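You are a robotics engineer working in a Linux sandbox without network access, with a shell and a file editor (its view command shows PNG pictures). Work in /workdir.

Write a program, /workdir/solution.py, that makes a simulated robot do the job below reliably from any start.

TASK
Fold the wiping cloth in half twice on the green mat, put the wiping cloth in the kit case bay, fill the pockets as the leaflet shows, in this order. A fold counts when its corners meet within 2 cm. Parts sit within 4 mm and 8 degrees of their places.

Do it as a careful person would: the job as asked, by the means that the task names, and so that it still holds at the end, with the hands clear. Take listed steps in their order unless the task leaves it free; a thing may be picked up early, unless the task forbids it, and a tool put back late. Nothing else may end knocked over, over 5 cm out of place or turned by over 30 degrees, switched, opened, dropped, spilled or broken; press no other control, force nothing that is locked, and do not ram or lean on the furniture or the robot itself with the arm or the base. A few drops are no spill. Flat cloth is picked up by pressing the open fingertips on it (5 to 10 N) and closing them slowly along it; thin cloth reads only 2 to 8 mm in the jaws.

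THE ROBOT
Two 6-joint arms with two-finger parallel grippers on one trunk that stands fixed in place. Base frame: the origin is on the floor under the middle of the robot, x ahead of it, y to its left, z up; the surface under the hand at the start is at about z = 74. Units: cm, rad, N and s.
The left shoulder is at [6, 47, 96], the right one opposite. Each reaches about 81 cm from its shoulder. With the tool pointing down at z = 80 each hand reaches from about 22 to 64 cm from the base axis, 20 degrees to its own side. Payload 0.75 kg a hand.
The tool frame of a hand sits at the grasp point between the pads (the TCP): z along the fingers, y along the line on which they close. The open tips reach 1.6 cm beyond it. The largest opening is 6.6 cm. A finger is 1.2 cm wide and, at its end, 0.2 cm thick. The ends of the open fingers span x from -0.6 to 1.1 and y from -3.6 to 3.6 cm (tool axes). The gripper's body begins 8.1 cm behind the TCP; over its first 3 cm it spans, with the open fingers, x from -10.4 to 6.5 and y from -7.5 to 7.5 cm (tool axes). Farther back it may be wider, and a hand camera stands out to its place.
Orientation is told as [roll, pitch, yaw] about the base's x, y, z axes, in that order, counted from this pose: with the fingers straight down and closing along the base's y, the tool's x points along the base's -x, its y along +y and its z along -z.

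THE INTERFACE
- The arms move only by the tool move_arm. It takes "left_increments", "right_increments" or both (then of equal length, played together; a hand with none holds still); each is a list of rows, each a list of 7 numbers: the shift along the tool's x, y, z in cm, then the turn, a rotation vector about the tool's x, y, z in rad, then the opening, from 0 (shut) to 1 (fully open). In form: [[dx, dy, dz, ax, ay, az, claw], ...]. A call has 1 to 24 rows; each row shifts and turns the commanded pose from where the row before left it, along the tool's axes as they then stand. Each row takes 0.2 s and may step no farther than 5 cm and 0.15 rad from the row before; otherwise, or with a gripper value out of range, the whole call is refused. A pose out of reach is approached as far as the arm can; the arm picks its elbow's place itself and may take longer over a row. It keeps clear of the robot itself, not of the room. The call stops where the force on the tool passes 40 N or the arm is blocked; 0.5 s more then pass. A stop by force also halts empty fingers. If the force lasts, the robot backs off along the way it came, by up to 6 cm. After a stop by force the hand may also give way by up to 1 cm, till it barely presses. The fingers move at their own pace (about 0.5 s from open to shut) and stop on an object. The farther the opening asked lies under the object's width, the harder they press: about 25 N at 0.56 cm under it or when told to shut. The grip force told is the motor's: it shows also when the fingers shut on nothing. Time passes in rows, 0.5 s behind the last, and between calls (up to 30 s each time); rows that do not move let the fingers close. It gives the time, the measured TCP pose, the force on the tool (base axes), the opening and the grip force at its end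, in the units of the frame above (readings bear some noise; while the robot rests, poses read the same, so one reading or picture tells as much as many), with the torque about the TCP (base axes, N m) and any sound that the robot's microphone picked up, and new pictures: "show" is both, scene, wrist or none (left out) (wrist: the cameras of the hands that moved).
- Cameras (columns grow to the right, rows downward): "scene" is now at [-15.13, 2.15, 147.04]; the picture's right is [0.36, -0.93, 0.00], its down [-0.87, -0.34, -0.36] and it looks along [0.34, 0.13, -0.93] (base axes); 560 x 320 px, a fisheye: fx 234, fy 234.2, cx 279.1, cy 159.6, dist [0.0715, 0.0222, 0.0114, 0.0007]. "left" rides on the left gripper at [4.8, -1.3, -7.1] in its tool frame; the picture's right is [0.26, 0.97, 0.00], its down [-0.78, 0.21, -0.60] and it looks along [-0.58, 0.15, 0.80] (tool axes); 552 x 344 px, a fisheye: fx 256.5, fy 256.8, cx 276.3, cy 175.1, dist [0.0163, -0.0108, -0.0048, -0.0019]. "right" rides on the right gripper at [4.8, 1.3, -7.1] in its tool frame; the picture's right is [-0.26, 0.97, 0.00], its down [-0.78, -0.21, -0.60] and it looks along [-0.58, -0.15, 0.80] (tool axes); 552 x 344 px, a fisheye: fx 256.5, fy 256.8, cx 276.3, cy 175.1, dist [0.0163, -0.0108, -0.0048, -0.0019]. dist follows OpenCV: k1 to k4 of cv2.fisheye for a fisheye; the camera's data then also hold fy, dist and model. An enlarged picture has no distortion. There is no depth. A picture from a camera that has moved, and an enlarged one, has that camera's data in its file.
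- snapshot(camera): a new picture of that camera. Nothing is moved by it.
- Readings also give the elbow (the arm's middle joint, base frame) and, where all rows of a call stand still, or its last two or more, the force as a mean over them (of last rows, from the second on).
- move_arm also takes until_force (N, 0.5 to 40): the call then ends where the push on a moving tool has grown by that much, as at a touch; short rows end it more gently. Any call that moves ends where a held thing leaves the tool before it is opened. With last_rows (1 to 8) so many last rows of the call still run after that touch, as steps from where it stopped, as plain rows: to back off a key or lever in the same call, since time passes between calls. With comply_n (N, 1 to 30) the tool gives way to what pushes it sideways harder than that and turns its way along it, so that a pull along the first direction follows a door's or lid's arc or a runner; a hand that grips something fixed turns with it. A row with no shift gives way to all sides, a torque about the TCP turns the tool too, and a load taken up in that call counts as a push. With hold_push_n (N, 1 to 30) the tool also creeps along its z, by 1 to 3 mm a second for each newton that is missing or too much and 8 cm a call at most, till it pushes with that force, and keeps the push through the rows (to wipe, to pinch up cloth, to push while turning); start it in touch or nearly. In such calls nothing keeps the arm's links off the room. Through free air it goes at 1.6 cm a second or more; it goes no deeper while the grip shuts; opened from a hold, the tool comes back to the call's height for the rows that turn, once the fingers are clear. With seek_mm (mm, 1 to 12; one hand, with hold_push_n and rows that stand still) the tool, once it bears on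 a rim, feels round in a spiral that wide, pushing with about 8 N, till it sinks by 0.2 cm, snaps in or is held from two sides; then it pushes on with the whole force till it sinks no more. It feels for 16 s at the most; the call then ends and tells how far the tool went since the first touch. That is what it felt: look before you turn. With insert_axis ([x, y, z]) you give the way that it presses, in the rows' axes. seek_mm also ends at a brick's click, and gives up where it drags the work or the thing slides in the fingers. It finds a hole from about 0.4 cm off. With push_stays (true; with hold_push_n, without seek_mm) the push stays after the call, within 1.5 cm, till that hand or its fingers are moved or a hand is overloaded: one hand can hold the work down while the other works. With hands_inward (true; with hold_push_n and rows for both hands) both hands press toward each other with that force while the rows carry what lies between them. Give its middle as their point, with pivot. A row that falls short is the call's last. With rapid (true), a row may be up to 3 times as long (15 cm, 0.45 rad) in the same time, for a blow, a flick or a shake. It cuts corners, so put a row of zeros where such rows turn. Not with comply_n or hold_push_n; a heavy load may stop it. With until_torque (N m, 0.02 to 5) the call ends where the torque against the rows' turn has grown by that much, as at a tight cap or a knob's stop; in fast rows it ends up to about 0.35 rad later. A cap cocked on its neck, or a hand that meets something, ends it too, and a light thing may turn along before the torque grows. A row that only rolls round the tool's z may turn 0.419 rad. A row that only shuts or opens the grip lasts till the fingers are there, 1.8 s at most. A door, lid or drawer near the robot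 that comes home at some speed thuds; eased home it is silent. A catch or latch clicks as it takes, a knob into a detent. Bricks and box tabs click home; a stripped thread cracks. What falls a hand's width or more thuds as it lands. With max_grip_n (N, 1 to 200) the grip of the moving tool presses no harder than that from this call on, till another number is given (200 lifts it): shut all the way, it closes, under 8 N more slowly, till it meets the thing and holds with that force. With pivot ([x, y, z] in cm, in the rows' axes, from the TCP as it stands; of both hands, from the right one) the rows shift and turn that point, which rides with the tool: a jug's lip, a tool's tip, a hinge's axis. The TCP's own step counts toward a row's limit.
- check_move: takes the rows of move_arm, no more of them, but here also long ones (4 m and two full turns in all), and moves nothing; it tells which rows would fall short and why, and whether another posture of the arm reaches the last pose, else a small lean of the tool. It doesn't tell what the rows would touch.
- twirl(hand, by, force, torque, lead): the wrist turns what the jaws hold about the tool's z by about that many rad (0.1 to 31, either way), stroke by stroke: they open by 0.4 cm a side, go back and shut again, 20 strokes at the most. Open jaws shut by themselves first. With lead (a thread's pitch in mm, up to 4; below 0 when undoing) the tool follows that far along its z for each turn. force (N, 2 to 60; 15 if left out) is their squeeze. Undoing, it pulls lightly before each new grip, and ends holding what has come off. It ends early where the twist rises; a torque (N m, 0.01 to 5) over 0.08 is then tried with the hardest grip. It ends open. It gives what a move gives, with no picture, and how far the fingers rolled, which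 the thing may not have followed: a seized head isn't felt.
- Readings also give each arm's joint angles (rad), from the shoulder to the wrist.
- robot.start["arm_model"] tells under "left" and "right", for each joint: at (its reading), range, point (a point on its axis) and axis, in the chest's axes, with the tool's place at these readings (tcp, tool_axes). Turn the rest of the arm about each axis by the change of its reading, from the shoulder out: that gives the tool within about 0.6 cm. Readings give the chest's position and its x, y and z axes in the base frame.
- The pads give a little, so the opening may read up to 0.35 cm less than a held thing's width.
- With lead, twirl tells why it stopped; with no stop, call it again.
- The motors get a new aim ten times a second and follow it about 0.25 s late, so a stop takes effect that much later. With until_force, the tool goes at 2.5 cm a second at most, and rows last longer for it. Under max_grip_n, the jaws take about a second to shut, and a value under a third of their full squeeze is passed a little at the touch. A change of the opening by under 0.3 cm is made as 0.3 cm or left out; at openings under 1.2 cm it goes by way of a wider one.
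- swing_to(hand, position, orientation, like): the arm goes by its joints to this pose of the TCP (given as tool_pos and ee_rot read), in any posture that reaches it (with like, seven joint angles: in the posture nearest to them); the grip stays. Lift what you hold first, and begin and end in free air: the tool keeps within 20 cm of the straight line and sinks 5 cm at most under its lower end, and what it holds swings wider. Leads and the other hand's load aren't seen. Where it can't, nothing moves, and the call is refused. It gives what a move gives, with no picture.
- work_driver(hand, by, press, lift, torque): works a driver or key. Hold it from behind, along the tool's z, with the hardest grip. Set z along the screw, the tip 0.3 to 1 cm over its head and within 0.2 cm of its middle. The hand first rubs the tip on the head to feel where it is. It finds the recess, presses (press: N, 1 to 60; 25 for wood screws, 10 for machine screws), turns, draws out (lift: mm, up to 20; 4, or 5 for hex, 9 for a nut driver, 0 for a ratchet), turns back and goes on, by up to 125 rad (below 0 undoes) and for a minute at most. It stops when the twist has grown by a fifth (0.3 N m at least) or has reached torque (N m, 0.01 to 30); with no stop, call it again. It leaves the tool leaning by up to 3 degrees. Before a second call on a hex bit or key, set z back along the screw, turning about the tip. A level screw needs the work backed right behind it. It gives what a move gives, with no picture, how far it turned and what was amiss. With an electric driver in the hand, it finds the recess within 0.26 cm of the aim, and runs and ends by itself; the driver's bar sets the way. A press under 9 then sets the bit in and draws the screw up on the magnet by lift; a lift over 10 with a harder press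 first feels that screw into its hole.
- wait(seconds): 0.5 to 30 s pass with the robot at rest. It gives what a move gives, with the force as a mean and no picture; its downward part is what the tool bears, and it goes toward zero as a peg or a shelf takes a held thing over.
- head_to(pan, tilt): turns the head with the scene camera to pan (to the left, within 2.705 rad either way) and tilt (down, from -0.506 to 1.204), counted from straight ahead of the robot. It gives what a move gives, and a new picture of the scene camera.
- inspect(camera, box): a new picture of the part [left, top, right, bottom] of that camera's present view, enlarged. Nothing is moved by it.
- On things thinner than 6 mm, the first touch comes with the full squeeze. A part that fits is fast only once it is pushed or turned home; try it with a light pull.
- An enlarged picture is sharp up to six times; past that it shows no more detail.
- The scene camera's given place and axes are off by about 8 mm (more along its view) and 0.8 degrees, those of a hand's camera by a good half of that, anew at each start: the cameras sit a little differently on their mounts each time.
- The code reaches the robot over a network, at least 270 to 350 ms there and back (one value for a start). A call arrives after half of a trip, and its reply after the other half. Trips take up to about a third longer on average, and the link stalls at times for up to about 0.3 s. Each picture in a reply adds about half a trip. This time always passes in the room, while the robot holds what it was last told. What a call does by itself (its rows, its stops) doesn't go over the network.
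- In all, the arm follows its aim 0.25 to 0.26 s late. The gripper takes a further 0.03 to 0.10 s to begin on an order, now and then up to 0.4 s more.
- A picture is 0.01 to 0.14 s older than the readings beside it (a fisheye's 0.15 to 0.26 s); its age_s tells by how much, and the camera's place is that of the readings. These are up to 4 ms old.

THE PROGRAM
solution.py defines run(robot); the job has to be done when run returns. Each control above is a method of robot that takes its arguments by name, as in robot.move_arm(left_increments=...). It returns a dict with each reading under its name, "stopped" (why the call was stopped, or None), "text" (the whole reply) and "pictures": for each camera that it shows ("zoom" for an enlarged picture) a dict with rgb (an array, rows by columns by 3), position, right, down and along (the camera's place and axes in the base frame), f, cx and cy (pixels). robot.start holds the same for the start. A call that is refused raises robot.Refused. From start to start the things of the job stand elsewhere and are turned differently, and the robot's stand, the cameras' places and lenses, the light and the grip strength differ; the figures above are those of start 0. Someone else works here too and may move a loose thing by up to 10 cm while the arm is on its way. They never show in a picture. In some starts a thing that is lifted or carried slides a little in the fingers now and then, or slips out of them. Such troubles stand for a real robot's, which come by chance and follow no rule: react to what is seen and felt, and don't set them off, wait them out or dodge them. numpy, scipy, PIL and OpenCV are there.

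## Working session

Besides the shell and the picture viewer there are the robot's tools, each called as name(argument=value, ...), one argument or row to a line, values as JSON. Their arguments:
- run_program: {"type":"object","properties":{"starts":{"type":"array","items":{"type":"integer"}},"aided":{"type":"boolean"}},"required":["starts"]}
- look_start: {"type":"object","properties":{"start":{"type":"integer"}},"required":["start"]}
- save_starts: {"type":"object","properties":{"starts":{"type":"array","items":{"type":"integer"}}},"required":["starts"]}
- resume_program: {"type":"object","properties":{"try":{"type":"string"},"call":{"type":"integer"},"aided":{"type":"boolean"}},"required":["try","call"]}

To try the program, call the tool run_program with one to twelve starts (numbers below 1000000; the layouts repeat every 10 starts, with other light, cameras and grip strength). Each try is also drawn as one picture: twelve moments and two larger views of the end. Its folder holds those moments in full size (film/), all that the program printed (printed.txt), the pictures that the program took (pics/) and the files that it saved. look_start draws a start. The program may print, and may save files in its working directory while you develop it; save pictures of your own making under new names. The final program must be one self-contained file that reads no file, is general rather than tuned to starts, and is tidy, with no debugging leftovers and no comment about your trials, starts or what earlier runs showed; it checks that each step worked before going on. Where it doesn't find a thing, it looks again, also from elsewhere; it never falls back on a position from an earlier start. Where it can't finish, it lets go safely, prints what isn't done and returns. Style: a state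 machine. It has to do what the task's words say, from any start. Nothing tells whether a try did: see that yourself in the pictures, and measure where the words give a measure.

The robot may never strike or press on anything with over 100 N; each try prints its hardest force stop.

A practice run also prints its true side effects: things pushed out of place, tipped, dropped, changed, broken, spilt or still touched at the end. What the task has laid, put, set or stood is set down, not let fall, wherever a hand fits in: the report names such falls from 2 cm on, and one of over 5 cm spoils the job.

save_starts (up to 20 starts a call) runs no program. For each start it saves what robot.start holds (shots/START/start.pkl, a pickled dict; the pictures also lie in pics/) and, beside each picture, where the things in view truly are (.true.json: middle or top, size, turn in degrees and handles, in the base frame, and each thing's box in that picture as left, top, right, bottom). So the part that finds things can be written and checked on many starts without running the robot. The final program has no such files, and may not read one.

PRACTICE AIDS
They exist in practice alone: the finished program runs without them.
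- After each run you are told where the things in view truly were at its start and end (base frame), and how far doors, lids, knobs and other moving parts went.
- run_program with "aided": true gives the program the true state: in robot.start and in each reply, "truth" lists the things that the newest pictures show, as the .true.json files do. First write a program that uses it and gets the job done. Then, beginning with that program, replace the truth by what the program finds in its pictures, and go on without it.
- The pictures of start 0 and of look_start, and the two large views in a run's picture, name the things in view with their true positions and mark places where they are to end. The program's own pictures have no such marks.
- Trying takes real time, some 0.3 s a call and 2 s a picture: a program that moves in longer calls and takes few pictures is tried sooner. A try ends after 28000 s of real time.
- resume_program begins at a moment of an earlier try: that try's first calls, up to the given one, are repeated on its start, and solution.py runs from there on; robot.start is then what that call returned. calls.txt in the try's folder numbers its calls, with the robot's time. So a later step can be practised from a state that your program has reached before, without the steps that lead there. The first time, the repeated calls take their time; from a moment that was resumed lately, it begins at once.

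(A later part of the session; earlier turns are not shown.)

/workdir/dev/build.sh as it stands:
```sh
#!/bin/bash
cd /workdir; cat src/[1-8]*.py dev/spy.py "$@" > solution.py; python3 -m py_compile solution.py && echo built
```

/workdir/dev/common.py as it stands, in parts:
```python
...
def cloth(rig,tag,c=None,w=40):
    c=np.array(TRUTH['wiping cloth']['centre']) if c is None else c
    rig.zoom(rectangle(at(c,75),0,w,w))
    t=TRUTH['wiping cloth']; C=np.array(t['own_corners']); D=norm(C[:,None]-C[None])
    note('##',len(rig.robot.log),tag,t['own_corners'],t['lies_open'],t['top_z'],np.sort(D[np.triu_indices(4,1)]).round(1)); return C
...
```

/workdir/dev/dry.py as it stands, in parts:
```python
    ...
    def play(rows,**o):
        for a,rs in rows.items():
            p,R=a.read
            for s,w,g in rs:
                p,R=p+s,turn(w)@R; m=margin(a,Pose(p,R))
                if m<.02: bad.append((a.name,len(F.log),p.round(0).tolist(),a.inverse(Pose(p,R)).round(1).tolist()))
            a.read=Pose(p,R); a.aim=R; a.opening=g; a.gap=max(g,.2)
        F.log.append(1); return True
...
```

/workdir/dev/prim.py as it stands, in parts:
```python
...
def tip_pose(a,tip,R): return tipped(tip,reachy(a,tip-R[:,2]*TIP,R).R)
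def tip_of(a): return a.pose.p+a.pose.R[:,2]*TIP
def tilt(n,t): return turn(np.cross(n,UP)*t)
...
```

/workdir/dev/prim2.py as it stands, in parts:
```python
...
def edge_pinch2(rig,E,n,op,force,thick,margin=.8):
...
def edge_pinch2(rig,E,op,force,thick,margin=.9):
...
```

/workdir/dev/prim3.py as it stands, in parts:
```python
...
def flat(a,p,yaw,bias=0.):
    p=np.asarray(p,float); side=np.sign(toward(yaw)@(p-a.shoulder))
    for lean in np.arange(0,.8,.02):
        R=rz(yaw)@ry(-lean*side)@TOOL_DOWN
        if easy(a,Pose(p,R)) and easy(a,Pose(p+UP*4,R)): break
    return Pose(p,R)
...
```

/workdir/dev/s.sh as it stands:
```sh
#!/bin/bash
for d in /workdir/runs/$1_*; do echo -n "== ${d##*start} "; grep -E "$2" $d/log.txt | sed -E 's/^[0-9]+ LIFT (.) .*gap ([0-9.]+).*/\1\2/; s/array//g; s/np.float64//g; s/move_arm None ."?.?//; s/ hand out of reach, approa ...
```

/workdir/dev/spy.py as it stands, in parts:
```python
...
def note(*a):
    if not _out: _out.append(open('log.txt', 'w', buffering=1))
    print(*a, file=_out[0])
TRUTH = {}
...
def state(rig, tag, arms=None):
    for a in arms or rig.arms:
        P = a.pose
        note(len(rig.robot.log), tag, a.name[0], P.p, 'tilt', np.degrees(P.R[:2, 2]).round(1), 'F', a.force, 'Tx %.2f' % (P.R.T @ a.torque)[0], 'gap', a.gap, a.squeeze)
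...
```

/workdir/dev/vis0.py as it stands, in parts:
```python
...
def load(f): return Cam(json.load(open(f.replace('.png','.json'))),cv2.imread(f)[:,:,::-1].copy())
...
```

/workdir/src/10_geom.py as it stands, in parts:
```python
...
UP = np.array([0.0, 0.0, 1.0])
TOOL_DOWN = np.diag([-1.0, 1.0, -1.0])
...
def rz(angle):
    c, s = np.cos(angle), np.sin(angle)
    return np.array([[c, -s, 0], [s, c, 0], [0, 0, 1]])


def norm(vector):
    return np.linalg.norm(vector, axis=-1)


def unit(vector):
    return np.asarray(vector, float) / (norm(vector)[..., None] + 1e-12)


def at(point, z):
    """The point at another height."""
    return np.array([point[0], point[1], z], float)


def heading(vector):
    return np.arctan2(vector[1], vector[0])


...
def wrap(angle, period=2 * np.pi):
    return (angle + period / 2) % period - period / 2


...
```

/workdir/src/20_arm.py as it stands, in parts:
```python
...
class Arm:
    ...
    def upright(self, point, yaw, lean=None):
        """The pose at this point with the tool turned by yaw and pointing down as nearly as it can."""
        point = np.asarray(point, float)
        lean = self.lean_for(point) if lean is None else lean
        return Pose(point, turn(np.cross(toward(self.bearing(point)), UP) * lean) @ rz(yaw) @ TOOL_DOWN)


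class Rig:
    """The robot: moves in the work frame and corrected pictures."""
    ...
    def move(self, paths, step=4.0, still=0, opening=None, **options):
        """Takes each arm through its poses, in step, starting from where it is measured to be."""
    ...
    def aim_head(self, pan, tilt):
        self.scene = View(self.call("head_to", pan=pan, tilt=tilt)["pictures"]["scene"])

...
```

run_program(
  starts=[201,212,224,235,343,356,260,377],
  aided=true,
)

```text
start 201: the program ran to its end; ended at 177 s after 98 calls; force stops 0; side effects: none; picture: runs/017_start201/film.png
truly, at the start (base frame, cm): wiping cloth middle [48.6, -0.1, 74.1], its own corners [[30.6, 15.3, 74.1], [33.2, -16.9, 74.1], [65.5, -14.9, 74.1], [62.9, 17.3, 74.1]], 100% lying open; green mat top [48.5, 0.0, 74.0], turned -90.0 degrees; kit case bay top [41.4, -34.6, 74.4], turned -110.0 degrees; kit case middle [46.9, -36.6, 76.0], turned -110.0 degrees; air duster can middle [58.2, 45.7, 78.8], turned 67.0 degrees; swab tube middle [27.6, 26.1, 78.2], turned 11.0 degrees; solvent bottle middle [38.5, 38.1, 78.2], turned -166.0 degrees; grease stick middle [49.1, 36.4, 77.7], turned -159.0 degrees; wipes box middle [48.0, 29.0, 76.9], turned 17.0 degrees; ferrule cleaner middle [68.4, 27.1, 78.0], turned -70.0 degrees; eye loupe middle [55.3, 38.1, 76.5], turned -148.0 degrees; dust cap pot middle [63.0, 27.1, 76.5], turned -57.0 degrees
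truly, at the end (base frame, cm): wiping cloth middle [42.0, -29.5, 76.3], its own corners [[49.4, -27.8, 75.0], [49.3, -30.9, 74.5], [36.7, -19.1, 74.1], [51.4, -20.9, 74.7]], 35% lying open; green mat top [48.5, 0.0, 74.0], turned -90.0 degrees; kit case bay top [41.4, -34.6, 74.4], turned -110.0 degrees; kit case middle [46.9, -36.6, 76.0], turned -110.0 degrees; swab tube middle [27.6, 26.1, 78.2], turned 11.0 degrees; solvent bottle middle [38.5, 38.1, 78.2], turned -166.0 degrees; grease stick middle [49.1, 36.4, 77.7], turned -159.0 degrees; wipes box middle [48.0, 29.0, 76.9], turned 17.0 degrees; ferrule cleaner middle [68.4, 27.1, 78.0], turned -70.0 degrees; eye loupe middle [55.3, 38.1, 76.5], turned -148.0 degrees; dust cap pot middle [63.0, 27.1, 76.5], turned -57.0 degrees; black coax jumper middle [34.1, -59.0, 74.3]; black coax plug middle [42.7, -56.6, 74.7], turned 86.0 degrees; black coax plug middle [42.7, -61.4, 74.7], turned 85.0 degrees; yellow coax plug middle [50.3, -56.6, 74.7], turned -93.0 degrees; yellow coax plug middle [50.3, -61.4, 74.7], turned -91.0 degrees

start 212: the program ran to its end; ended at 181 s after 98 calls; force stops 0; side effects: none; picture: runs/017_start212/film.png
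truly, at the start (base frame, cm): wiping cloth middle [46.5, 2.5, 74.1], its own corners [[28.0, 17.2, 74.1], [31.8, -14.9, 74.1], [63.9, -11.7, 74.1], [60.1, 20.4, 74.1]], 100% lying open; green mat top [48.5, 0.0, 74.0], turned -90.0 degrees; kit case bay top [45.9, -32.8, 74.4], turned -87.0 degrees; kit case middle [51.8, -32.4, 76.0], turned -87.0 degrees; air duster can middle [33.8, 42.9, 78.8], turned 108.0 degrees; swab tube middle [44.9, 26.8, 78.2], turned 20.0 degrees; solvent bottle middle [50.8, 31.5, 78.2], turned 27.0 degrees; grease stick middle [67.7, 42.3, 77.7], turned 81.0 degrees; wipes box middle [47.7, 41.3, 76.9], turned -134.0 degrees; ferrule cleaner middle [68.7, 27.5, 78.0], turned 110.0 degrees; eye loupe middle [54.2, 44.1, 76.5], turned -32.0 degrees; dust cap pot middle [31.2, 31.9, 76.5], turned -146.0 degrees
truly, at the end (base frame, cm): wiping cloth middle [41.4, -25.5, 76.3], its own corners [[53.6, -28.5, 75.4], [46.9, -24.2, 75.7], [38.8, -16.5, 74.2], [35.2, -13.7, 75.4]], 34% lying open; green mat top [48.5, 0.0, 74.0], turned -90.0 degrees; kit case bay top [45.9, -32.8, 74.4], turned -87.0 degrees; kit case middle [51.8, -32.4, 76.0], turned -87.0 degrees; air duster can middle [33.8, 42.9, 78.8], turned 108.0 degrees; swab tube middle [44.9, 26.8, 78.2], turned 20.0 degrees; solvent bottle middle [50.8, 31.5, 78.2], turned 27.0 degrees; grease stick middle [67.7, 42.3, 77.7], turned 81.0 degrees; wipes box middle [47.7, 41.3, 76.9], turned -134.0 degrees; ferrule cleaner middle [68.7, 27.5, 78.0], turned 110.0 degrees; dust cap pot middle [31.2, 31.9, 76.5], turned -146.0 degrees; black coax jumper middle [34.1, -59.0, 74.3]; black coax plug middle [42.7, -56.6, 74.7], turned 86.0 degrees; black coax plug middle [42.7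, -61.4, 74.7], turned 85.0 degrees; yellow coax plug middle [50.3, -56.6, 74.7], turned -93.0 degrees; yellow coax plug middle [50.3, -61.4, 74.7], turned -91.0 degrees

start 224: the program ran to its end; ended at 179 s after 98 calls; force stops 0; side effects: none; picture: runs/017_start224/film.png
truly, at the start (base frame, cm): wiping cloth middle [47.5, 5.6, 74.1], its own corners [[28.6, 19.7, 74.1], [33.4, -12.2, 74.1], [65.4, -8.0, 74.4], [60.6, 23.9, 74.1]], 100% lying open; green mat top [43.5, 5.0, 74.0], turned -90.0 degrees; kit case bay top [45.4, -33.8, 74.4], turned 98.0 degrees; kit case middle [39.5, -34.6, 76.0], turned 98.0 degrees; air duster can middle [30.9, 41.7, 78.8], turned 116.0 degrees; swab tube middle [68.8, 23.4, 78.2], turned -51.0 degrees; solvent bottle middle [59.4, 37.6, 78.2], turned 132.0 degrees; grease stick middle [23.5, 36.2, 77.7], turned 58.0 degrees; wipes box middle [29.0, 33.7, 76.9], turned -107.0 degrees; ferrule cleaner middle [35.6, 28.7, 78.0], turned -95.0 degrees; eye loupe middle [44.8, 30.7, 76.5], turned 34.0 degrees; dust cap pot middle [52.9, 41.4, 76.5], turned 78.0 degrees
truly, at the end (base frame, cm): wiping cloth middle [43.0, -30.5, 76.3], its own corners [[51.2, -28.1, 76.1], [50.0, -29.2, 74.5], [36.5, -17.9, 76.8], [43.1, -18.3, 76.5]], 32% lying open; green mat top [43.5, 5.0, 74.0], turned -90.0 degrees; kit case bay top [45.3, -34.0, 74.4], turned 98.0 degrees; kit case middle [39.5, -34.8, 76.0], turned 98.0 degrees; air duster can middle [30.9, 41.7, 78.8], turned 116.0 degrees; swab tube middle [68.8, 23.4, 78.2], turned -51.0 degrees; solvent bottle middle [59.4, 37.6, 78.2], turned 132.0 degrees; grease stick middle [23.5, 36.2, 77.7], turned 58.0 degrees; wipes box middle [29.0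, 33.7, 76.9], turned -107.0 degrees; ferrule cleaner middle [35.6, 28.7, 78.0], turned -95.0 degrees; eye loupe middle [44.8, 30.7, 76.5], turned 34.0 degrees; dust cap pot middle [52.9, 41.4, 76.5], turned 78.0 degrees; black coax jumper middle [29.1, -54.0, 74.3]; black coax plug middle [37.7, -56.4, 74.7], turned 85.0 degrees; black coax plug middle [37.7, -51.6, 74.7], turned 86.0 degrees; yellow coax plug middle [45.3, -56.4, 74.7], turned -91.0 degrees

start 235: the program ran to its end; ended at 182 s after 98 calls; force stops 0; side effects: none; picture: runs/017_start235/film.png
truly, at the start (base frame, cm): wiping cloth middle [51.0, 3.8, 74.1], its own corners [[34.1, 20.3, 74.1], [34.7, -12.0, 74.1], [67.0, -12.1, 74.1], [66.5, 20.2, 74.1]], 100% lying open; green mat top [48.5, 0.0, 74.0], turned -90.0 degrees; kit case bay top [45.5, -30.7, 74.4], turned -175.0 degrees; kit case middle [46.0, -36.6, 76.0], turned -175.0 degrees; air duster can middle [63.5, 35.5, 78.8], turned 47.0 degrees; swab tube middle [46.2, 27.2, 78.2], turned -122.0 degrees; solvent bottle middle [68.9, 28.1, 78.2], turned 156.0 degrees; grease stick middle [70.5, 36.6, 77.7], turned -84.0 degrees; wipes box middle [50.7, 36.4, 76.9], turned 174.0 degrees; ferrule cleaner middle [32.8, 40.3, 78.0], turned -67.0 degrees; eye loupe middle [73.7, 21.3, 76.5], turned -116.0 degrees; dust cap pot middle [35.2, 29.7, 76.5], turned 148.0 degrees
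truly, at the end (base frame, cm): wiping cloth middle [45.2, -31.1, 75.7], its own corners [[38.4, -24.2, 76.3], [41.9, -26.7, 74.5], [37.1, -25.7, 74.5], [35.6, -25.1, 74.9]], 25% lying open; green mat top [48.5, 0.0, 74.0], turned -90.0 degrees; kit case bay top [45.5, -30.7, 74.4], turned -175.0 degrees; kit case middle [46.0, -36.6, 76.0], turned -175.0 degrees; air duster can middle [63.5, 35.5, 78.8], turned 47.0 degrees; swab tube middle [46.2, 27.2, 78.2], turned -122.0 degrees; solvent bottle middle [68.9, 28.1, 78.2], turned 156.0 degrees; grease stick middle [70.5, 36.6, 77.7], turned -84.0 degrees; wipes box middle [50.7, 36.4, 76.9], turned 174.0 degrees; ferrule cleaner middle [32.8, 40.3, 78.0], turned -67.0 degrees; eye loupe middle [73.7, 21.3, 76.5], turned -116.0 degrees; dust cap pot middle [35.2, 29.7, 76.5], turned 148.0 degrees; black coax jumper middle [34.1, -59.0, 74.3]; black coax plug middle [42.7, -56.6, 74.7], turned 86.0 degrees; black coax plug middle [42.7, -61.4, 74.7], turned 85.0 degrees; yellow coax plug middle [50.3, -56.6, 74.7], turned -93.0 degrees

start 343: the program ran to its end; ended at 136 s after 75 calls; force stops 0; side effects: none; picture: runs/017_start343/film.png
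truly, at the start (base frame, cm): wiping cloth middle [39.8, 6.1, 74.1], its own corners [[24.3, 23.9, 74.1], [22.4, -8.4, 74.1], [54.5, -10.9, 74.1], [56.5, 21.3, 74.1]], 100% lying open; green mat top [43.5, 5.0, 74.0], turned -90.0 degrees; kit case bay top [40.2, -36.2, 74.4], turned -89.0 degrees; kit case middle [46.1, -36.2, 76.0], turned -89.0 degrees; air duster can middle [51.9, 37.9, 78.8], turned -20.0 degrees; swab tube middle [30.0, 34.2, 78.2], turned 108.0 degrees; solvent bottle middle [65.4, 30.3, 78.2], turned 106.0 degrees; grease stick middle [59.5, 32.1, 77.7], turned -95.0 degrees; wipes box middle [35.9, 50.6, 76.9], turned -119.0 degrees; ferrule cleaner middle [23.8, 36.1, 78.0], turned 35.0 degrees; eye loupe middle [42.4, 40.3, 76.5], turned 45.0 degrees; dust cap pot middle [68.0, 43.3, 76.5], turned 7.0 degrees
truly, at the end (base frame, cm): wiping cloth middle [40.9, -0.7, 74.8], its own corners [[52.7, 7.3, 74.1], [23.8, 7.4, 74.1], [35.2, 9.4, 75.1], [58.4, -4.8, 75.2]], 45% lying open; green mat top [43.5, 5.0, 74.0], turned -90.0 degrees; kit case bay top [40.2, -36.2, 74.4], turned -89.0 degrees; kit case middle [46.1, -36.2, 76.0], turned -89.0 degrees; air duster can middle [51.9, 37.9, 78.8], turned -20.0 degrees; swab tube middle [51.3, -2.6, 75.5], turned -27.0 degrees; solvent bottle middle [65.4, 30.3, 78.2], turned 106.0 degrees; grease stick middle [59.5, 32.1, 77.7], turned -95.0 degrees; wipes box middle [35.9, 50.6, 76.9], turned -119.0 degrees; ferrule cleaner middle [23.8, 36.1, 78.0], turned 35.0 degrees; eye loupe middle [42.4, 40.3, 76.5], turned 45.0 degrees; dust cap pot middle [68.0, 43.3, 76.5], turned 7.0 degrees; leaflet middle [75.2, -14.9, 87.3], turned -94.0 degrees

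start 356: the program ran to its end; ended at 179 s after 98 calls; force stops 0; side effects: none; picture: runs/017_start356/film.png
truly, at the start (base frame, cm): wiping cloth middle [43.2, 8.7, 74.1], its own corners [[24.7, 23.4, 74.1], [28.5, -8.7, 74.1], [60.6, -5.5, 74.1], [56.8, 26.6, 74.1]], 100% lying open; green mat top [43.5, 5.0, 74.0], turned -90.0 degrees; kit case bay top [38.0, -32.7, 74.4], turned -91.0 degrees; kit case middle [43.9, -32.9, 76.0], turned -91.0 degrees; air duster can middle [29.5, 54.3, 78.8], turned -9.0 degrees; swab tube middle [46.2, 38.1, 78.2], turned -157.0 degrees; solvent bottle middle [63.3, 42.7, 78.2], turned -18.0 degrees; grease stick middle [50.5, 29.3, 77.7], turned -138.0 degrees; wipes box middle [54.2, 36.0, 76.9], turned -44.0 degrees; ferrule cleaner middle [27.6, 42.9, 78.0], turned -79.0 degrees; eye loupe middle [36.3, 33.0, 76.5], turned 168.0 degrees; dust cap pot middle [27.9, 32.9, 76.5], turned 120.0 degrees; leaflet middle [72.6, -17.7, 87.3], turned -90.0 degrees
truly, at the end (base frame, cm): wiping cloth middle [36.7, -32.7, 75.2], its own corners [[28.9, -25.9, 75.8], [33.9, -30.4, 74.5], [29.5, -24.8, 74.8], [28.3, -25.1, 74.5]], 27% lying open; green mat top [43.5, 5.0, 74.0], turned -90.0 degrees; kit case bay top [38.0, -32.7, 74.4], turned -91.0 degrees; kit case middle [43.9, -32.9, 76.0], turned -91.0 degrees; air duster can middle [29.5, 54.3, 78.8], turned -9.0 degrees; swab tube middle [46.2, 38.1, 78.2], turned -157.0 degrees; solvent bottle middle [63.3, 42.7, 78.2], turned -18.0 degrees; grease stick middle [50.5, 29.3, 77.7], turned -138.0 degrees; wipes box middle [54.2, 36.0, 76.9], turned -44.0 degrees; ferrule cleaner middle [27.6, 42.9, 78.0], turned -79.0 degrees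; eye loupe middle [36.3, 33.0, 76.5], turned 168.0 degrees; dust cap pot middle [27.9, 32.9, 76.5], turned 120.0 degrees; black coax jumper middle [29.1, -54.0, 74.3]; black coax plug middle [37.7, -56.4, 74.7], turned 85.0 degrees; black coax plug middle [37.7, -51.6, 74.7], turned 86.0 degrees; yellow coax plug middle [45.3, -56.4, 74.7], turned -91.0 degrees

start 260: the program ran to its end; ended at 196 s after 106 calls; force stops 0; side effects: none; picture: runs/017_start260/film.png
truly, at the start (base frame, cm): wiping cloth middle [48.6, 9.9, 74.1], its own corners [[30.6, 25.3, 74.1], [33.3, -6.9, 74.1], [65.5, -4.9, 74.1], [62.9, 27.3, 74.1]], 100% lying open; green mat top [48.5, 10.0, 74.0], turned -90.0 degrees; kit case bay top [52.5, -25.8, 74.4], turned 86.0 degrees; kit case middle [46.6, -25.3, 76.0], turned 86.0 degrees; air duster can middle [72.6, 31.2, 78.8], turned -16.0 degrees; swab tube middle [32.3, 37.9, 78.2], turned -21.0 degrees; solvent bottle middle [58.7, 54.7, 78.2], turned -72.0 degrees; grease stick middle [49.1, 57.6, 77.7], turned 135.0 degrees; wipes box middle [37.7, 56.0, 76.9], turned -66.0 degrees; ferrule cleaner middle [59.5, 42.1, 78.0], turned 2.0 degrees; eye loupe middle [31.7, 58.3, 76.5], turned 137.0 degrees; dust cap pot middle [51.2, 33.6, 76.5], turned 147.0 degrees
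truly, at the end (base frame, cm): wiping cloth middle [51.0, -26.3, 75.6], its own corners [[61.1, -20.7, 74.5], [57.8, -23.2, 74.5], [59.1, -22.7, 74.5], [58.1, -18.5, 74.6]], 24% lying open; green mat top [48.5, 10.0, 74.0], turned -90.0 degrees; kit case bay top [52.5, -25.8, 74.4], turned 86.0 degrees; kit case middle [46.6, -25.3, 76.0], turned 86.0 degrees; air duster can middle [72.6, 31.2, 78.8], turned -16.0 degrees; swab tube middle [32.3, 37.9, 78.2], turned -21.0 degrees; solvent bottle middle [58.7, 54.7, 78.2], turned -72.0 degrees; grease stick middle [49.1, 57.6, 77.7], turned 135.0 degrees; wipes box middle [37.7, 56.0, 76.9], turned -66.0 degrees; ferrule cleaner middle [59.5, 42.1, 78.0], turned 2.0 degrees; eye loupe middle [31.7, 58.3, 76.5], turned 137.0 degrees; dust cap pot middle [51.2, 33.6, 76.5], turned 147.0 degrees; black coax jumper middle [34.1, -49.0, 74.3]; black coax plug middle [42.7, -51.4, 74.7], turned 85.0 degrees; black coax plug middle [42.7, -46.6, 74.7], turned 86.0 degrees; aerial board middle [40.0, -75.0, 76.1], turned -90.0 degrees

start 377: the program ran to its end; ended at 202 s after 106 calls; force stops 0; side effects: none; picture: runs/017_start377/film.png
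truly, at the start (base frame, cm): wiping cloth middle [43.6, 4.9, 74.1], its own corners [[25.6, 20.3, 74.1], [28.3, -11.9, 74.1], [60.5, -9.9, 74.1], [57.9, 22.3, 74.1]], 100% lying open; green mat top [43.5, 5.0, 74.0], turned -90.0 degrees; kit case bay top [32.6, -28.9, 74.4], turned -83.0 degrees; kit case middle [38.4, -28.1, 76.0], turned -83.0 degrees; air duster can middle [67.7, 31.7, 78.8], turned 178.0 degrees; swab tube middle [55.0, 39.2, 78.2], turned 94.0 degrees; solvent bottle middle [62.0, 41.6, 78.2], turned -97.0 degrees; grease stick middle [45.6, 43.5, 77.7], turned -135.0 degrees; wipes box middle [23.9, 32.2, 76.9], turned 119.0 degrees; ferrule cleaner middle [22.7, 38.9, 78.0], turned 66.0 degrees; eye loupe middle [36.2, 40.8, 76.5], turned 111.0 degrees; dust cap pot middle [40.4, 29.4, 76.5], turned 153.0 degrees
truly, at the end (base frame, cm): wiping cloth middle [32.1, -28.1, 75.8], its own corners [[24.9, -22.5, 76.2], [26.8, -23.1, 74.5], [26.2, -21.1, 74.9], [25.3, -23.3, 74.5]], 24% lying open; green mat top [43.5, 5.0, 74.0], turned -90.0 degrees; kit case bay top [32.6, -28.9, 74.4], turned -83.0 degrees; kit case middle [38.4, -28.1, 76.0], turned -83.0 degrees; air duster can middle [67.7, 31.7, 78.8], turned 178.0 degrees; swab tube middle [55.0, 39.2, 78.2], turned 94.0 degrees; solvent bottle middle [62.0, 41.6, 78.2], turned -97.0 degrees; grease stick middle [45.6, 43.5, 77.7], turned -135.0 degrees; wipes box middle [23.9, 32.2, 76.9], turned 119.0 degrees; ferrule cleaner middle [22.7, 38.9, 78.0], turned 66.0 degrees; eye loupe middle [36.2, 40.8, 76.5], turned 111.0 degrees; dust cap pot middle [40.4, 29.4, 76.5], turned 153.0 degrees; black coax jumper middle [29.1, -54.0, 74.3]; black coax plug middle [37.7, -56.4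, 74.7], turned 85.0 degrees; black coax plug middle [37.7, -51.6, 74.7], turned 86.0 degrees; yellow coax plug middle [45.3, -56.4, 74.7], turned -91.0 degrees
```

```bash
cd /workdir && dev/s.sh 017 "VAR|!!|LIFT|depth|MISS|slid \[|Error"; grep -h "##" runs/017_start343/log.txt | cut -c1-160; tail -30 runs/017_start343/log.txt | cut -c1-140
```

```text
== 201 VAR 0.3 1.5 0 4| depth [3.29 3.48]|l0.23|r0.25| slid [[-0.1, 0.], [0.1, 0.]]| slid [[-0.2, 0.], [0.5, 0.]]|MISS1 [ 0. -1.6] [ 0. -0.3]|MISS1 [-1.5 -0.2] [-0.7 0.6]| depth [2.92 3.48]|l0.32|r0.23| slid [[-4.6, 2.], [-4.6, 2.]]| slid [[-1. , -0.2], [-1. , -0.2]]|MISS2 [[0.1, -0.4], [0.4, -0.3], [-0.4, 0.3], [-0.9, -1.5]] 2.4| depth [3.58]|r0.97|MISS3 [[-0.5, 7.0], [2.3, 8.3], [-2.3, -8.3], [-7.5, 5.5]] 17.3|
== 212 VAR 0.7 1.5 0 4| depth [3.42 3.23]|l0.26|r0.18| slid [[-0.1, 0.], [0., 0.]]| slid [[-0.2, 0.], [0.7, 0.]]|MISS1 [ 0.3 -0.8] [-0.9 0.4]|MISS1 [-0.7 -0.3] [0.2 1.3]| depth [3.18 3.45]|l0.7|r0.36| slid [[-2.3, 0.6], [-2.3, 0.6]]| slid [[-0.3, 0.7], [-0.3, 0.7]]|MISS2 [[-0.6, -1.2], [-0.3, -0.5], [0.3, 0.6], [-1.5, -1.4]] 3.3| depth [3.94]|r0.96|MISS3 [[7.6, 11.1], [3.6, 4.2], [-3.6, -4.2], [-6.3, -8.0]] 23.6|
== 224 VAR 0.3 2.1 0 4| depth [3.92 3.03]|l0.23|r0.33| slid [[-0.5, -0.1], [0.3, 0.]]| slid [[-0.1, 0.1], [0. , 0.1]]|MISS1 [ 0.8 -0.6] [-0.4 0.6]|MISS1 [-0.5 -1. ] [0.1 0.8]| depth [3.06 2.91]|l0.45|r0.25| !! 68 move_arm stopped in row 10 (right hand): the arm was blocked (hand on something out| slid [[-0.9, 0.7], [-0.9, 0.7]]| slid [[-0.1, 0.], [-0.1, 0.]]|MISS2 [[-0.4, -0.3], [0.0, -0.5], [0.0, 0.5], [-1.7, -0.5]] 2.3| depth [3.55]|r0.8|MISS3 [[4.8, 7.8], [5.8, 6.6], [-5.8, -6.6], [-5.3, -0.0]] 17.9|
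== 235 VAR 0.7 2.1 0 4| depth [3.57 3.21]|l0.24|r0.19| slid [[0., 0.], [0., 0.]]| slid [[-0.1, 0.1], [0.4, 0.1]]|MISS1 [ 0. -1.] [-1. 0.1]|MISS1 [-1. -0.1] [-0.4 1.7]| depth [3.34 3.49]|l0.68|r0.41| slid [[-1.1, 0.5], [-1.1, 0.5]]| slid [[0.4, 0.], [0.4, 0.]]|MISS2 [[0.6, -1.6], [0.1, -0.8], [-0.1, 0.9], [-1.1, -0.4]] 2.8| depth [3.71]|r0.32|MISS3 [[-1.2, 2.0], [2.4, -0.4], [-2.4, 0.4], [-3.9, 1.0]] 6.5|
== 260 VAR 0.3 2.1 0 8| depth [3.51 3.18]|l0.23|r0.26| slid [[-0.3, 0.], [0.2, 0.]]| slid [[-0.3, 0.1], [0.4, 0.3]]|MISS1 [ 1.7 -0.1] [0. 0.4]|MISS1 [-0.2 -1.3] [0.3 0.9]|MISS1 [-0.3 -1.4] [0.5 0.9]| depth [3.23 3.16]|l0.44|r0.42| slid [[-5.1, 0.9], [-5.1, 0.9]]| slid [[-0., 0.], [-0., 0.]]|MISS2 [[0.6, 0.9], [-0.2, -0.3], [0.2, 0.3], [-0.8, -0.4]] 2.0| depth [3.79]|r0.31|MISS3 [[-2.4, 2.5], [0.3, -0.6], [-0.3, 0.6], [-4.4, -0.6]] 4.7|
== 343 VAR 0.3 1.5 1 8| depth [3.65 3.36]|l0.26|r0.22| slid [[0., 0.], [0. , -0.1]]| slid [[-0.2, 0.1], [0.5, 0.2]]|MISS1 [18.3 0.8] [-6.1 9.9]|MISS1 [ 11.9 -15.6] [11.1 3.4]| !! 61 ight (row 4: the arm would meet the robot's body; short by 0.4 cm and 0.0 rad)"]|MISS1 [ 5.7 -12.1] [11.4 2. ]| !! 69 left (row 16: joint 2 at its end (1 is at the shoulder); short by 1.6 cm and 0.087 | !! 70 left (row 3: joint 2 at its end (1 is at the shoulder); short by 0.9 cm and 0.07 ra| !! 71 left (row 2: joint 2 at its end (1 is at the shoulder); short by 0.7 cm and 0.035 r| !! 72 left (row 2: joint 2 at its end (1 is at the shoulder); short by 0.5 cm and 0.017 r| !! 73 left (row 2: joint 2 at its end (1 is at the shoulder); short by 0.0 cm and 0.0 rad| depth [8.49 5.78]| !! 75 left (row 5: joint 2 at its end (1 is at the shoulder); short by 0.7 cm and 0.122 r|l0.0|r0.0|
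== 356 VAR 0.7 1.5 1 8| depth [3.22 3.21]|l0.23|r0.23| slid [[-0.2, 0.], [0.1, 0.]]| slid [[-0.4, 0.1], [0.7, 0.1]]|MISS1 [ 4.3 -0.8] [-0.5 -0.2]|MISS1 [-1. 0.4] [-0.6 1.5]| depth [3.4 3.62]|l0.35|r0.33| slid [[-3.3, 1.5], [-3.3, 1.5]]| slid [[-0.5, -0.5], [-0.5, -0.5]]|MISS2 [[-0.7, -1.7], [0.3, -0.8], [-0.3, 0.8], [-1.6, 0.2]] 3.0| depth [4.53]|r0.35|MISS3 [[-3.0, 1.3], [2.6, -2.4], [-2.6, 2.4], [-3.7, 2.0]] 7.7|
== 377 VAR 0.7 2.1 1 8| depth [3.52 3.21]|l0.28|r0.24| slid [[-0.2, 0.], [0.2, 0.]]| slid [[-0.2, 0.], [0.5, 0.]]|MISS1 [ 0.2 -1.3] [-0.7 0.1]|MISS1 [-1.2 -0.1] [-0.4 1. ]|MISS1 [-1.1 -0.1] [-0.1 1.1]| depth [3.04 3.03]|l0.35|r0.32| slid [[-1.6, 0.4], [-1.6, 0.4]]| slid [[-0.8, -0.2], [-0.8, -0.2]]|MISS2 [[-0.7, -0.4], [0.2, -0.4], [-0.1, 0.5], [-2.0, 0.2]] 2.5| depth [4.79]|r0.32|MISS3 [[-1.6, -0.2], [0.2, -1.0], [-0.2, 1.0], [-1.3, -1.0]] 2.6|
## 23 start [[24.3, 23.9, 74.1], [22.4, -8.4, 74.1], [54.5, -10.9, 74.1], [56.5, 21.3, 74.1]] 1.0 74.3 [32.2 32.3 32.3 32.4 45.2 46.1]
## 31 placed [[24.4, 18.1, 74.1], [24.5, -14.3, 74.1], [56.6, -14.8, 74.1], [56.4, 17.6, 74.1]] 1.0 74.3 [32.  32.1 32.4 32.4 45.1 46. ]
## 40 pulled1 [[29.9, 18.0, 74.1], [30.3, -14.3, 74.1], [58.5, -14.3, 77.7], [57.9, 17.1, 78.5]] 0.93 79.9 [28.4 28.4 31.4 32.3 42.  43.3]
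## 42 up1 [[29.9, 18.0, 74.1], [30.3, -14.4, 74.1], [41.6, -14.7, 78.7], [41.2, 17.3, 79.0]] 0.59 80.4 [12.2 12.3 32.  32.4 33.9 35. ]
## 46 laid1 [[29.7, 18.1, 74.1], [30.8, -14.2, 74.1], [34.4, -14.4, 75.1], [33.6, 17.8, 75.2]] 0.5 76.5 [ 3.7  4.1 32.1 32.2 32.3 32.9]
## 50 fold1 [[16.7, 32.0, 74.1], [35.6, 5.7, 74.1], [29.5, 15.6, 75.1], [35.0, 32.8, 97.1]] 0.46 97.4 [11.7 20.8 28.5 29.4 32.4 35.5]
## 58 turned [[46.9, 12.2, 74.2], [23.2, 7.0, 74.1], [34.3, 10.4, 75.2], [58.8, -3.4, 75.1]] 0.44 77.6 [11.7 12.8 19.6 24.3 28.1 37.1]
## 66 turned [[52.7, 7.3, 74.1], [23.8, 7.4, 74.1], [35.2, 9.4, 75.1], [58.4, -4.8, 75.2]] 0.45 77.5 [11.6 13.4 17.7 27.2 28.9 36.7]
45 laid r [ 32.97 -12.79  77.03] tilt [22.6  0.7] F [-0.3  4.3  1.6] Tx -0.01 gap 0.22 32.7
## 46 laid1 [[29.7, 18.1, 74.1], [30.8, -14.2, 74.1], [34.4, -14.4, 75.1], [33.6, 17.8, 75.2]] 0.5 76.5 [ 3.7  4.1 32.1 32.2 32.3 32.9]
   slid [array([-0.2,  0.1]), array([0.5, 0.2])]
## 50 fold1 [[16.7, 32.0, 74.1], [35.6, 5.7, 74.1], [29.5, 15.6, 75.1], [35.0, 32.8, 97.1]] 0.46 97.4 [11.7 20.8 28.5 29.4 32.4 35.5]
MISS1 [18.3  0.8] [-6.1  9.9]
55 slid l [47.64  1.5  76.24] tilt [ 5.5 -5.8] F [-6.3  9.5  7.3] Tx -0.07 gap 0.0 23.2
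55 slid r [30.28  4.6  76.56] tilt [18.6 32.1] F [ 5.9  2.3 18.4] Tx -0.07 gap 0.0 23.6
## 58 turned [[46.9, 12.2, 74.2], [23.2, 7.0, 74.1], [34.3, 10.4, 75.2], [58.8, -3.4, 75.1]] 0.44 77.6 [11.7 12.8 19.6 24.3 28.1 37.1]
MISS1 [ 11.9 -15.6] [11.1  3.4]
   !! 61 move_arm None ["right hand out of reach, approached as far as the arm can: row 4 (row 4: the arm would meet the robot's body; short
63 slid l [48.33 -0.29 76.3 ] tilt [ 8.8 -9.6] F [-7.7 10.3  8.6] Tx -0.06 gap 0.0 23.5
63 slid r [26.29  0.57 76.28] tilt [0.5 1.1] F [-1.4 -8.  10.2] Tx -0.07 gap 0.0 23.5
## 66 turned [[52.7, 7.3, 74.1], [23.8, 7.4, 74.1], [35.2, 9.4, 75.1], [58.4, -4.8, 75.2]] 0.45 77.5 [11.6 13.4 17.7 27.2 28.9 36.7]
MISS1 [  5.7 -12.1] [11.4  2. ]
edges -0.4000000000000128 3.6999999999999726 0.09999999999998543
   !! 69 move_arm None ['left hand out of reach, approached as far as the arm can: row 16 (row 16: joint 2 at its end (1 is at the shoulder)
   !! 70 move_arm None ['left hand out of reach, approached as far as the arm can: row 3 (row 3: joint 2 at its end (1 is at the shoulder); 
   !! 71 move_arm None ['left hand out of reach, approached as far as the arm can: row 2 (row 2: joint 2 at its end (1 is at the shoulder); 
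   !! 72 move_arm None ['left hand out of reach, approached as far as the arm can: row 2 (row 2: joint 2 at its end (1 is at the shoulder); 
   !! 73 move_arm None ['left hand out of reach, approached as far as the arm can: row 2 (row 2: joint 2 at its end (1 is at the shoulder); 
73 press l [52.59 -2.58 84.21] tilt [ -4.3 -56.7] F [-3.   1.5  1.8] Tx 0.12 gap 5.19 0.1
73 press r [53.8  -7.71 82.21] tilt [ 5.  29.2] F [-7.4 -4.5  1.3] Tx -0.07 gap 5.24 0.1
   off [array([-4.09,  2.33,  8.66]), array([-2.22, -0.72,  6.44])]
74 shut l [49.36 -4.57 81.46] tilt [ -4.8 -56.6] F [-3.2  2.3 -1.6] Tx 0.10 gap 0.0 25.7
74 shut r [52.16 -5.61 79.48] tilt [ 5.3 28.9] F [-3.2 -2.7  0.9] Tx -0.06 gap 0.0 25.6
   depth [8.49 5.78]
   !! 75 move_arm None ['left hand out of reach, approached as far as the arm can: row 5 (row 5: joint 2 at its end (1 is at the shoulder); 
75 LIFT l [49.71 -4.93 81.29] tilt [ -9.7 -47.7] F [-9.5  6.8  1.8] Tx -0.10 gap 0.0 25.8
75 LIFT r [52.47 -5.61 78.6 ] tilt [ 7.8 29. ] F [ 2.8 -0.2  0.2] Tx -0.17 gap 0.0 25.7
wall 299.78290915489197
```

View /workdir/runs/017_start343/film.png

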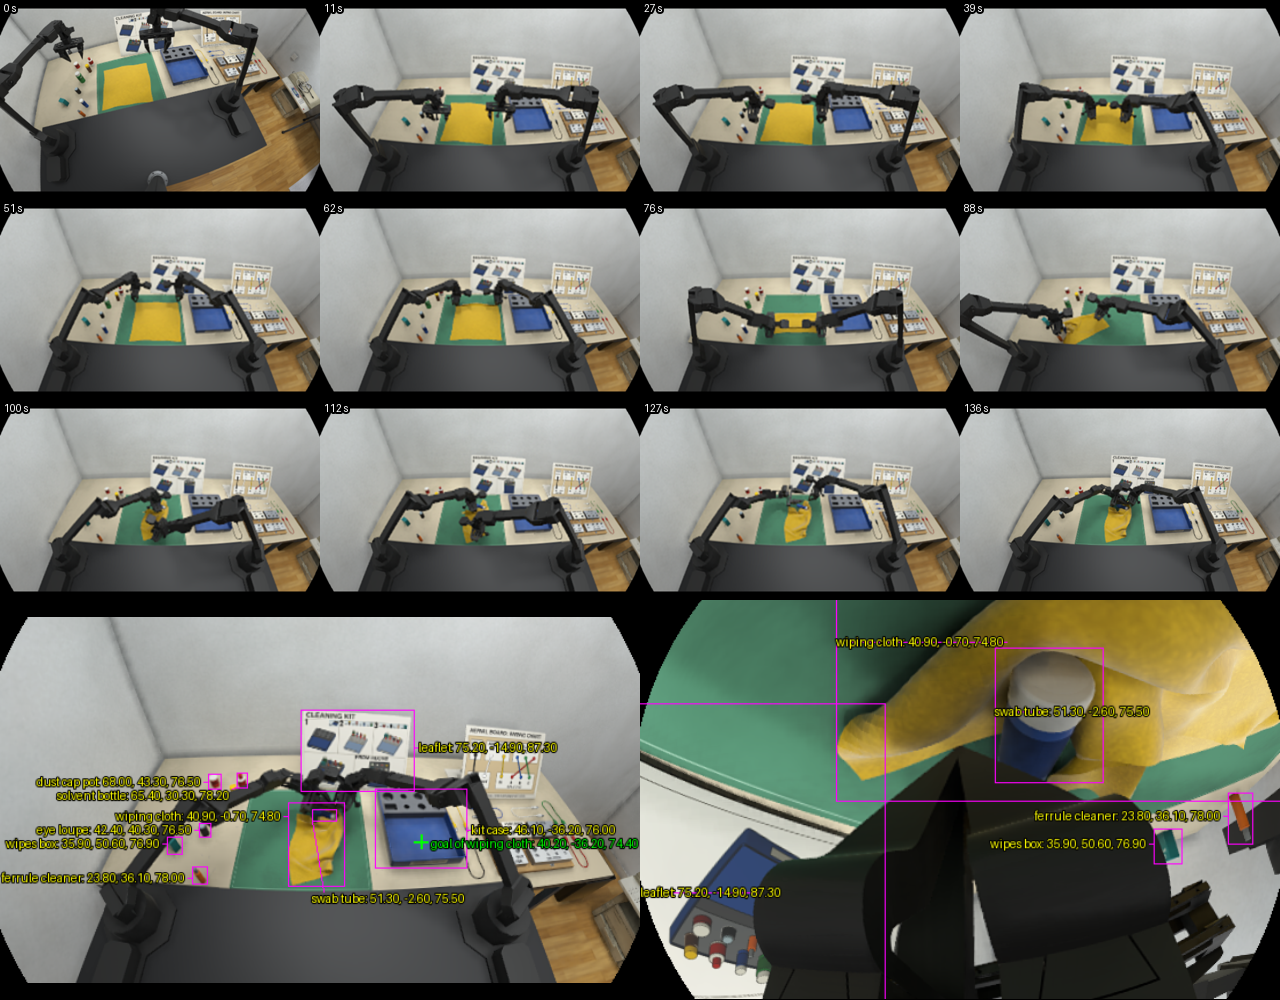

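```bash
cd /workdir && cat dev/mont.py; ls runs/017_start377/pics | tail -8; f=""; for s in 224 260 356 377; do n=($(ls runs/017_start$s/pics/*zoom.png | tail -5)); f="$f ${n[0]} ${n[2]} ${n[3]} ${n[4]}"; done; python3 dev/mont.py view/m.png 4 330 $f
```

```text
import sys, cv2, numpy as np, os
def mont(files,out,cols=3,size=560):
    ims=[]
    for f in files:
        im=cv2.imread(f); s=size/max(im.shape[:2]); im=cv2.resize(im,None,fx=s,fy=s,interpolation=cv2.INTER_AREA if s<1 else cv2.INTER_CUBIC)
        cv2.putText(im,'/'.join(f.split('/')[-3:]).replace('/pics',''),(4,16),0,0.5,(0,0,255),1,cv2.LINE_AA)
        ims.append(im)
    h=max(i.shape[0] for i in ims); w=max(i.shape[1] for i in ims)
    rows=(len(ims)+cols-1)//cols
    can=np.zeros((rows*h,cols*w,3),np.uint8)
    for k,i in enumerate(ims): can[k//cols*h:k//cols*h+i.shape[0],k%cols*w:k%cols*w+i.shape[1]]=i
    cv2.imwrite(out,can)
if __name__=='__main__':
    mont(sys.argv[4:],sys.argv[1],int(sys.argv[2]),int(sys.argv[3]))
113_zoom.json
113_zoom.png
123_zoom.json
123_zoom.png
128_zoom.json
128_zoom.png
132_zoom.json
132_zoom.png
```

View /workdir/view/m.png

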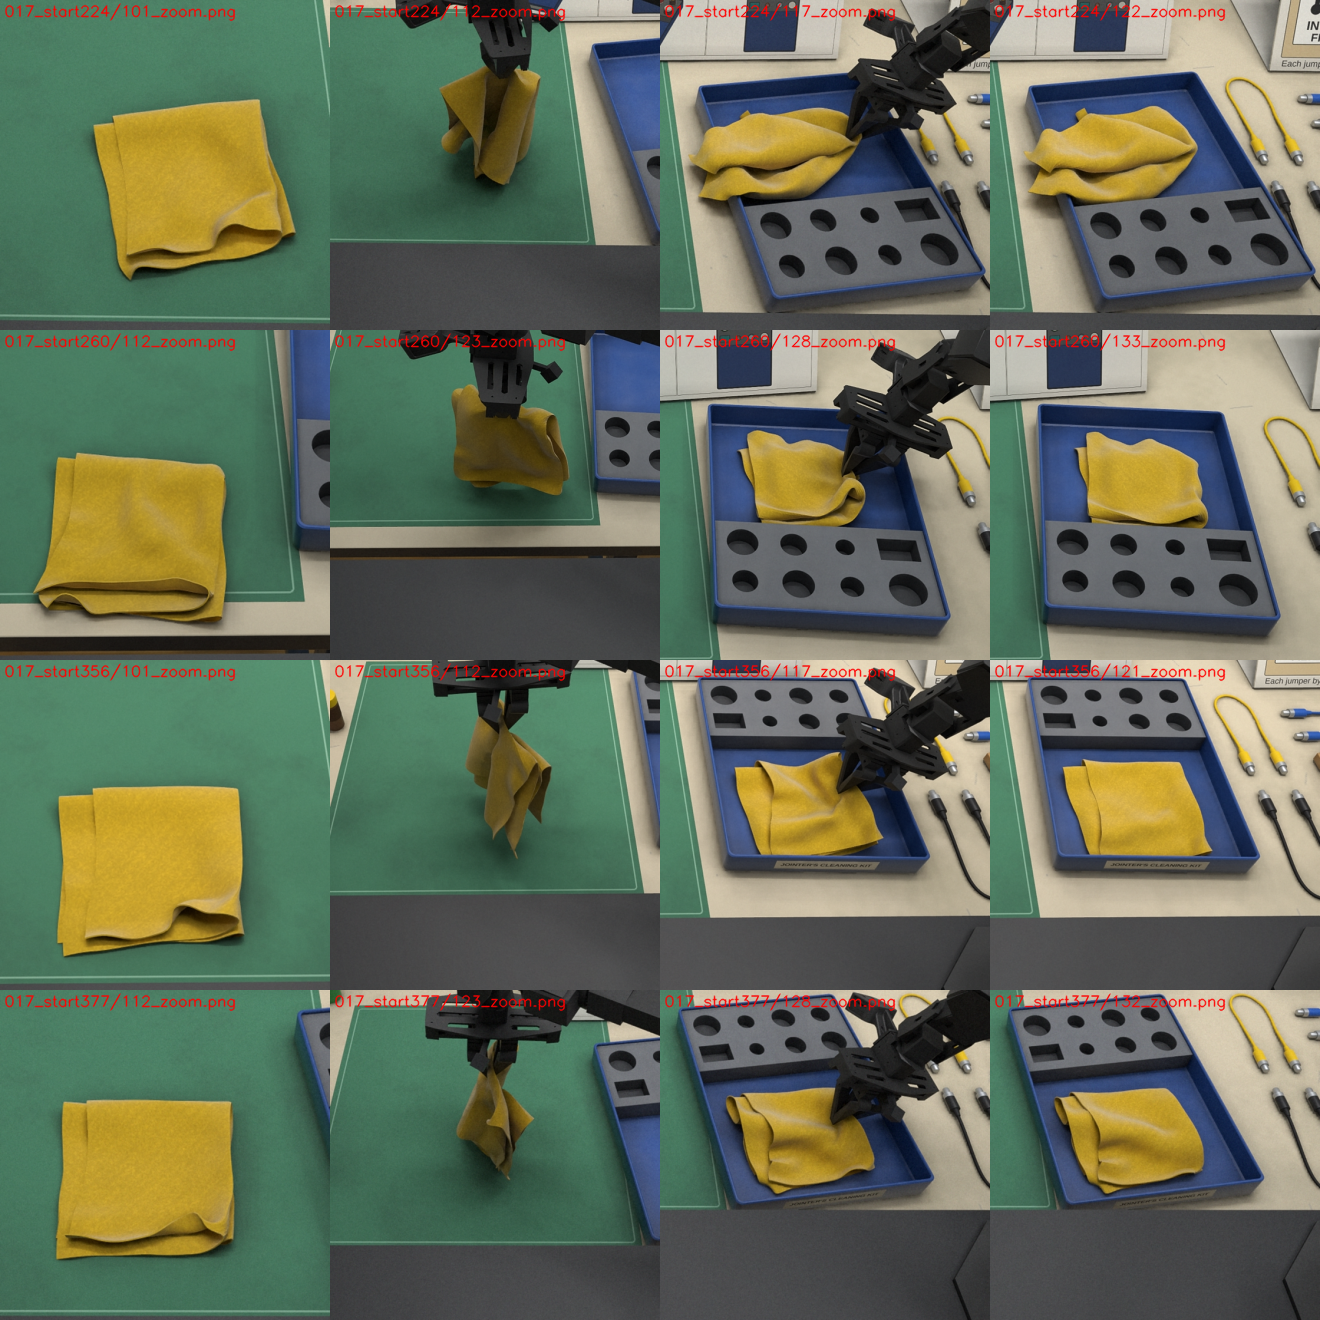

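```bash
cd /workdir && grep -h "fold2" runs/017_start*/log.txt | cut -c1-150; grep -n "" runs/017_start377/calls.txt | sed -n 86,92p | cut -c1-120
cat > dev/res.py <<'E'
def resume(robot,run):
    d='/workdir/runs/'+run+'/'; robot.start=pickle.load(open(d+'start.pkl','rb')); rig=Rig(robot)
    mat,rig.scene_error,E=pickle.load(open(d+'cal.pkl','rb'))
    rig.aim_head(0,.8)
    for a,(e,r) in zip(rig.arms,E): a.error,a.rise,a.aim,a.opening=e,r,a.read.R,a.gap
    return rig,mat
E
cat > dev/prim4.py <<'E'
def spread(C): D=norm(C[:,None]-C[None]); return 'pairs %s diag %s'%(np.array([D[0,3],D[1,2],D[0,1],D[2,3]]).round(1),np.array([D[0,2],D[1,3]]).round(1))
def carry(rig,e,out,c,angle,op=5.5,over=1.5,lean=.4,hrel=1.3):
    "e: edge point, out: outward direction there, c: packet middle; angle: of the pull to the bay's long axis"
    R=rig.right; bay=TRUTH['kit case bay']; B=np.array(bay['top']); k=B-TRUTH['kit case']['centre']; ax=unit(np.cross(UP,k*[1,1,0]))
    yaw=wrap(heading(out)+1.571-.8,np.pi)+.8
    Q=flat(R,at(e+out*1.5,76),yaw).R
    edge_pinch2(rig,{R:(e,-out,Q)},op,8,.7); m=tip_of(R); arm=norm((m-c)[:2]); H=arm+(8 if angle==0 else 11.3)
    opts=[rz(s*angle)@ax*t for s in (1,-1) for t in (1,-1)]
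    to=min(opts,key=lambda x:abs(wrap(yaw+wrap(heading(x)-heading(out))+1.2)) ); dy=wrap(heading(to)-heading(out)); note('yaw',yaw,dy,to)
    def pose(p,h,t=1,lean=0): return tip_pose(R,at(p,74.8+h),rz(dy*t)@tilt(out,-lean)@(Q if t==0 else rz(yaw)@TOOL_DOWN))
    end=B+rz(dy)@(m-c)*[1,1,0]+ax*np.sign(ax@to)*1.5; s=end-to*(H+over)
    rig.move({R:[pose(m,3,0,.15),pose(m-out*2,H*.7,0,.1),pose(m-out*4,H+7,0)]},step=1.5,still=2); state(rig,'LIFT',[R]); cloth(rig,'hang3',c,40)
    rig.move({R:[pose(m-out*4+(s-m+out*4)*t,H+7,t) for t in np.linspace(0,1,7)]},step=2.5,still=3)
    rig.move({R:[pose(s,H+1),pose(end-to*(H-2),H-2.5,1,.1),pose(end-to*H/2,H/2,1,lean*.7)]},step=1.2); cloth(rig,'half3',B,36)
    rig.move({R:[pose(end-to*2,hrel+1.4,1,lean),pose(end,hrel,1,lean)]},step=1.2,still=1); state(rig,'laid',[R]); cloth(rig,'laid3',B,36)
    rig.play({R:[(to*g/2,np.zeros(3),o) for g,o in ((1.4,1.4),(1.6,3),(0,3))]})
    rig.move({R:[pose(end+to*2,3,1,lean),pose(end+to*3,10,1,lean)]},step=1.2)
    rig.move({R:[R.upright([25,-55,102],0)]}); C=cloth(rig,'bay',B,36); note('MISS3',spread(C),TRUTH['wiping cloth']['lies_open'],TRUTH['wiping cloth']['top_z'])
E
cat > dev/e15.py <<'E'
def main(robot):
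    rig,mat=resume(robot,'017_start377'); C=cloth(rig,'fold2',np.array([38,0,74]),28); note(spread(C))
    n=np.array([-1.,0,0]); d=np.array([0,1.,0]); out=unit(n+d); c=C.mean(0)-n*8-d*8
    e=C.mean(0)+out*((C-C.mean(0))@out).max()
    carry(rig,e,out,c,.6)
E
dev/build.sh dev/common.py dev/prim.py dev/prim2.py dev/prim3.py dev/prim4.py dev/res.py dev/e15.py
```

```text
## 81 fold2 [[24.4, 8.3, 76.1], [24.6, 8.4, 74.1], [23.9, 9.1, 74.5], [23.4, 7.3, 74.1]] 0.27 76.9 [1.1 1.6 1.9 1.9 2.  2.4]
## 81 fold2 [[26.5, 7.1, 75.9], [26.8, 7.8, 74.1], [27.4, 8.9, 74.3], [25.6, 6.9, 76.2]] 0.26 77.8 [1.  1.3 2.  2.6 2.6 3.3]
## 81 fold2 [[26.8, 3.1, 76.2], [27.2, 2.9, 74.1], [27.2, 3.9, 74.3], [25.5, 2.9, 74.3]] 0.27 77.1 [1.  1.7 2.  2.1 2.1 2.3]
## 81 fold2 [[29.1, 4.3, 76.0], [28.6, 5.1, 74.1], [28.5, 6.8, 74.8], [27.5, 5.5, 75.2]] 0.27 77.3 [1.6 1.7 1.8 2.1 2.2 2.8]
## 89 fold2 [[26.7, 11.3, 75.4], [25.8, 10.1, 74.1], [26.3, 10.7, 74.7], [25.3, 10.0, 75.7]] 0.26 76.9 [1.  1.  1.6 1.7 1.9 2. ]
## 81 fold2 [[25.0, 7.3, 75.7], [26.0, 8.2, 74.1], [25.4, 9.8, 74.1], [24.1, 9.2, 74.2]] 0.28 77.7 [1.4 1.7 2.1 2.1 2.6 3. ]
## 89 fold2 [[28.3, 9.0, 76.1], [29.2, 9.0, 74.1], [28.9, 9.9, 74.3], [27.0, 9.7, 74.1]] 0.27 76.9 [1.  1.9 2.1 2.2 2.3 2.5]
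86:86 157.2 s move_arm
87:87 160.5 s move_arm
88:88 163.4 s move_arm
89:89 163.8 s inspect
90:90 164.4 s inspect
91:91 167.5 s move_arm
92:92 169.0 s move_arm
built
```

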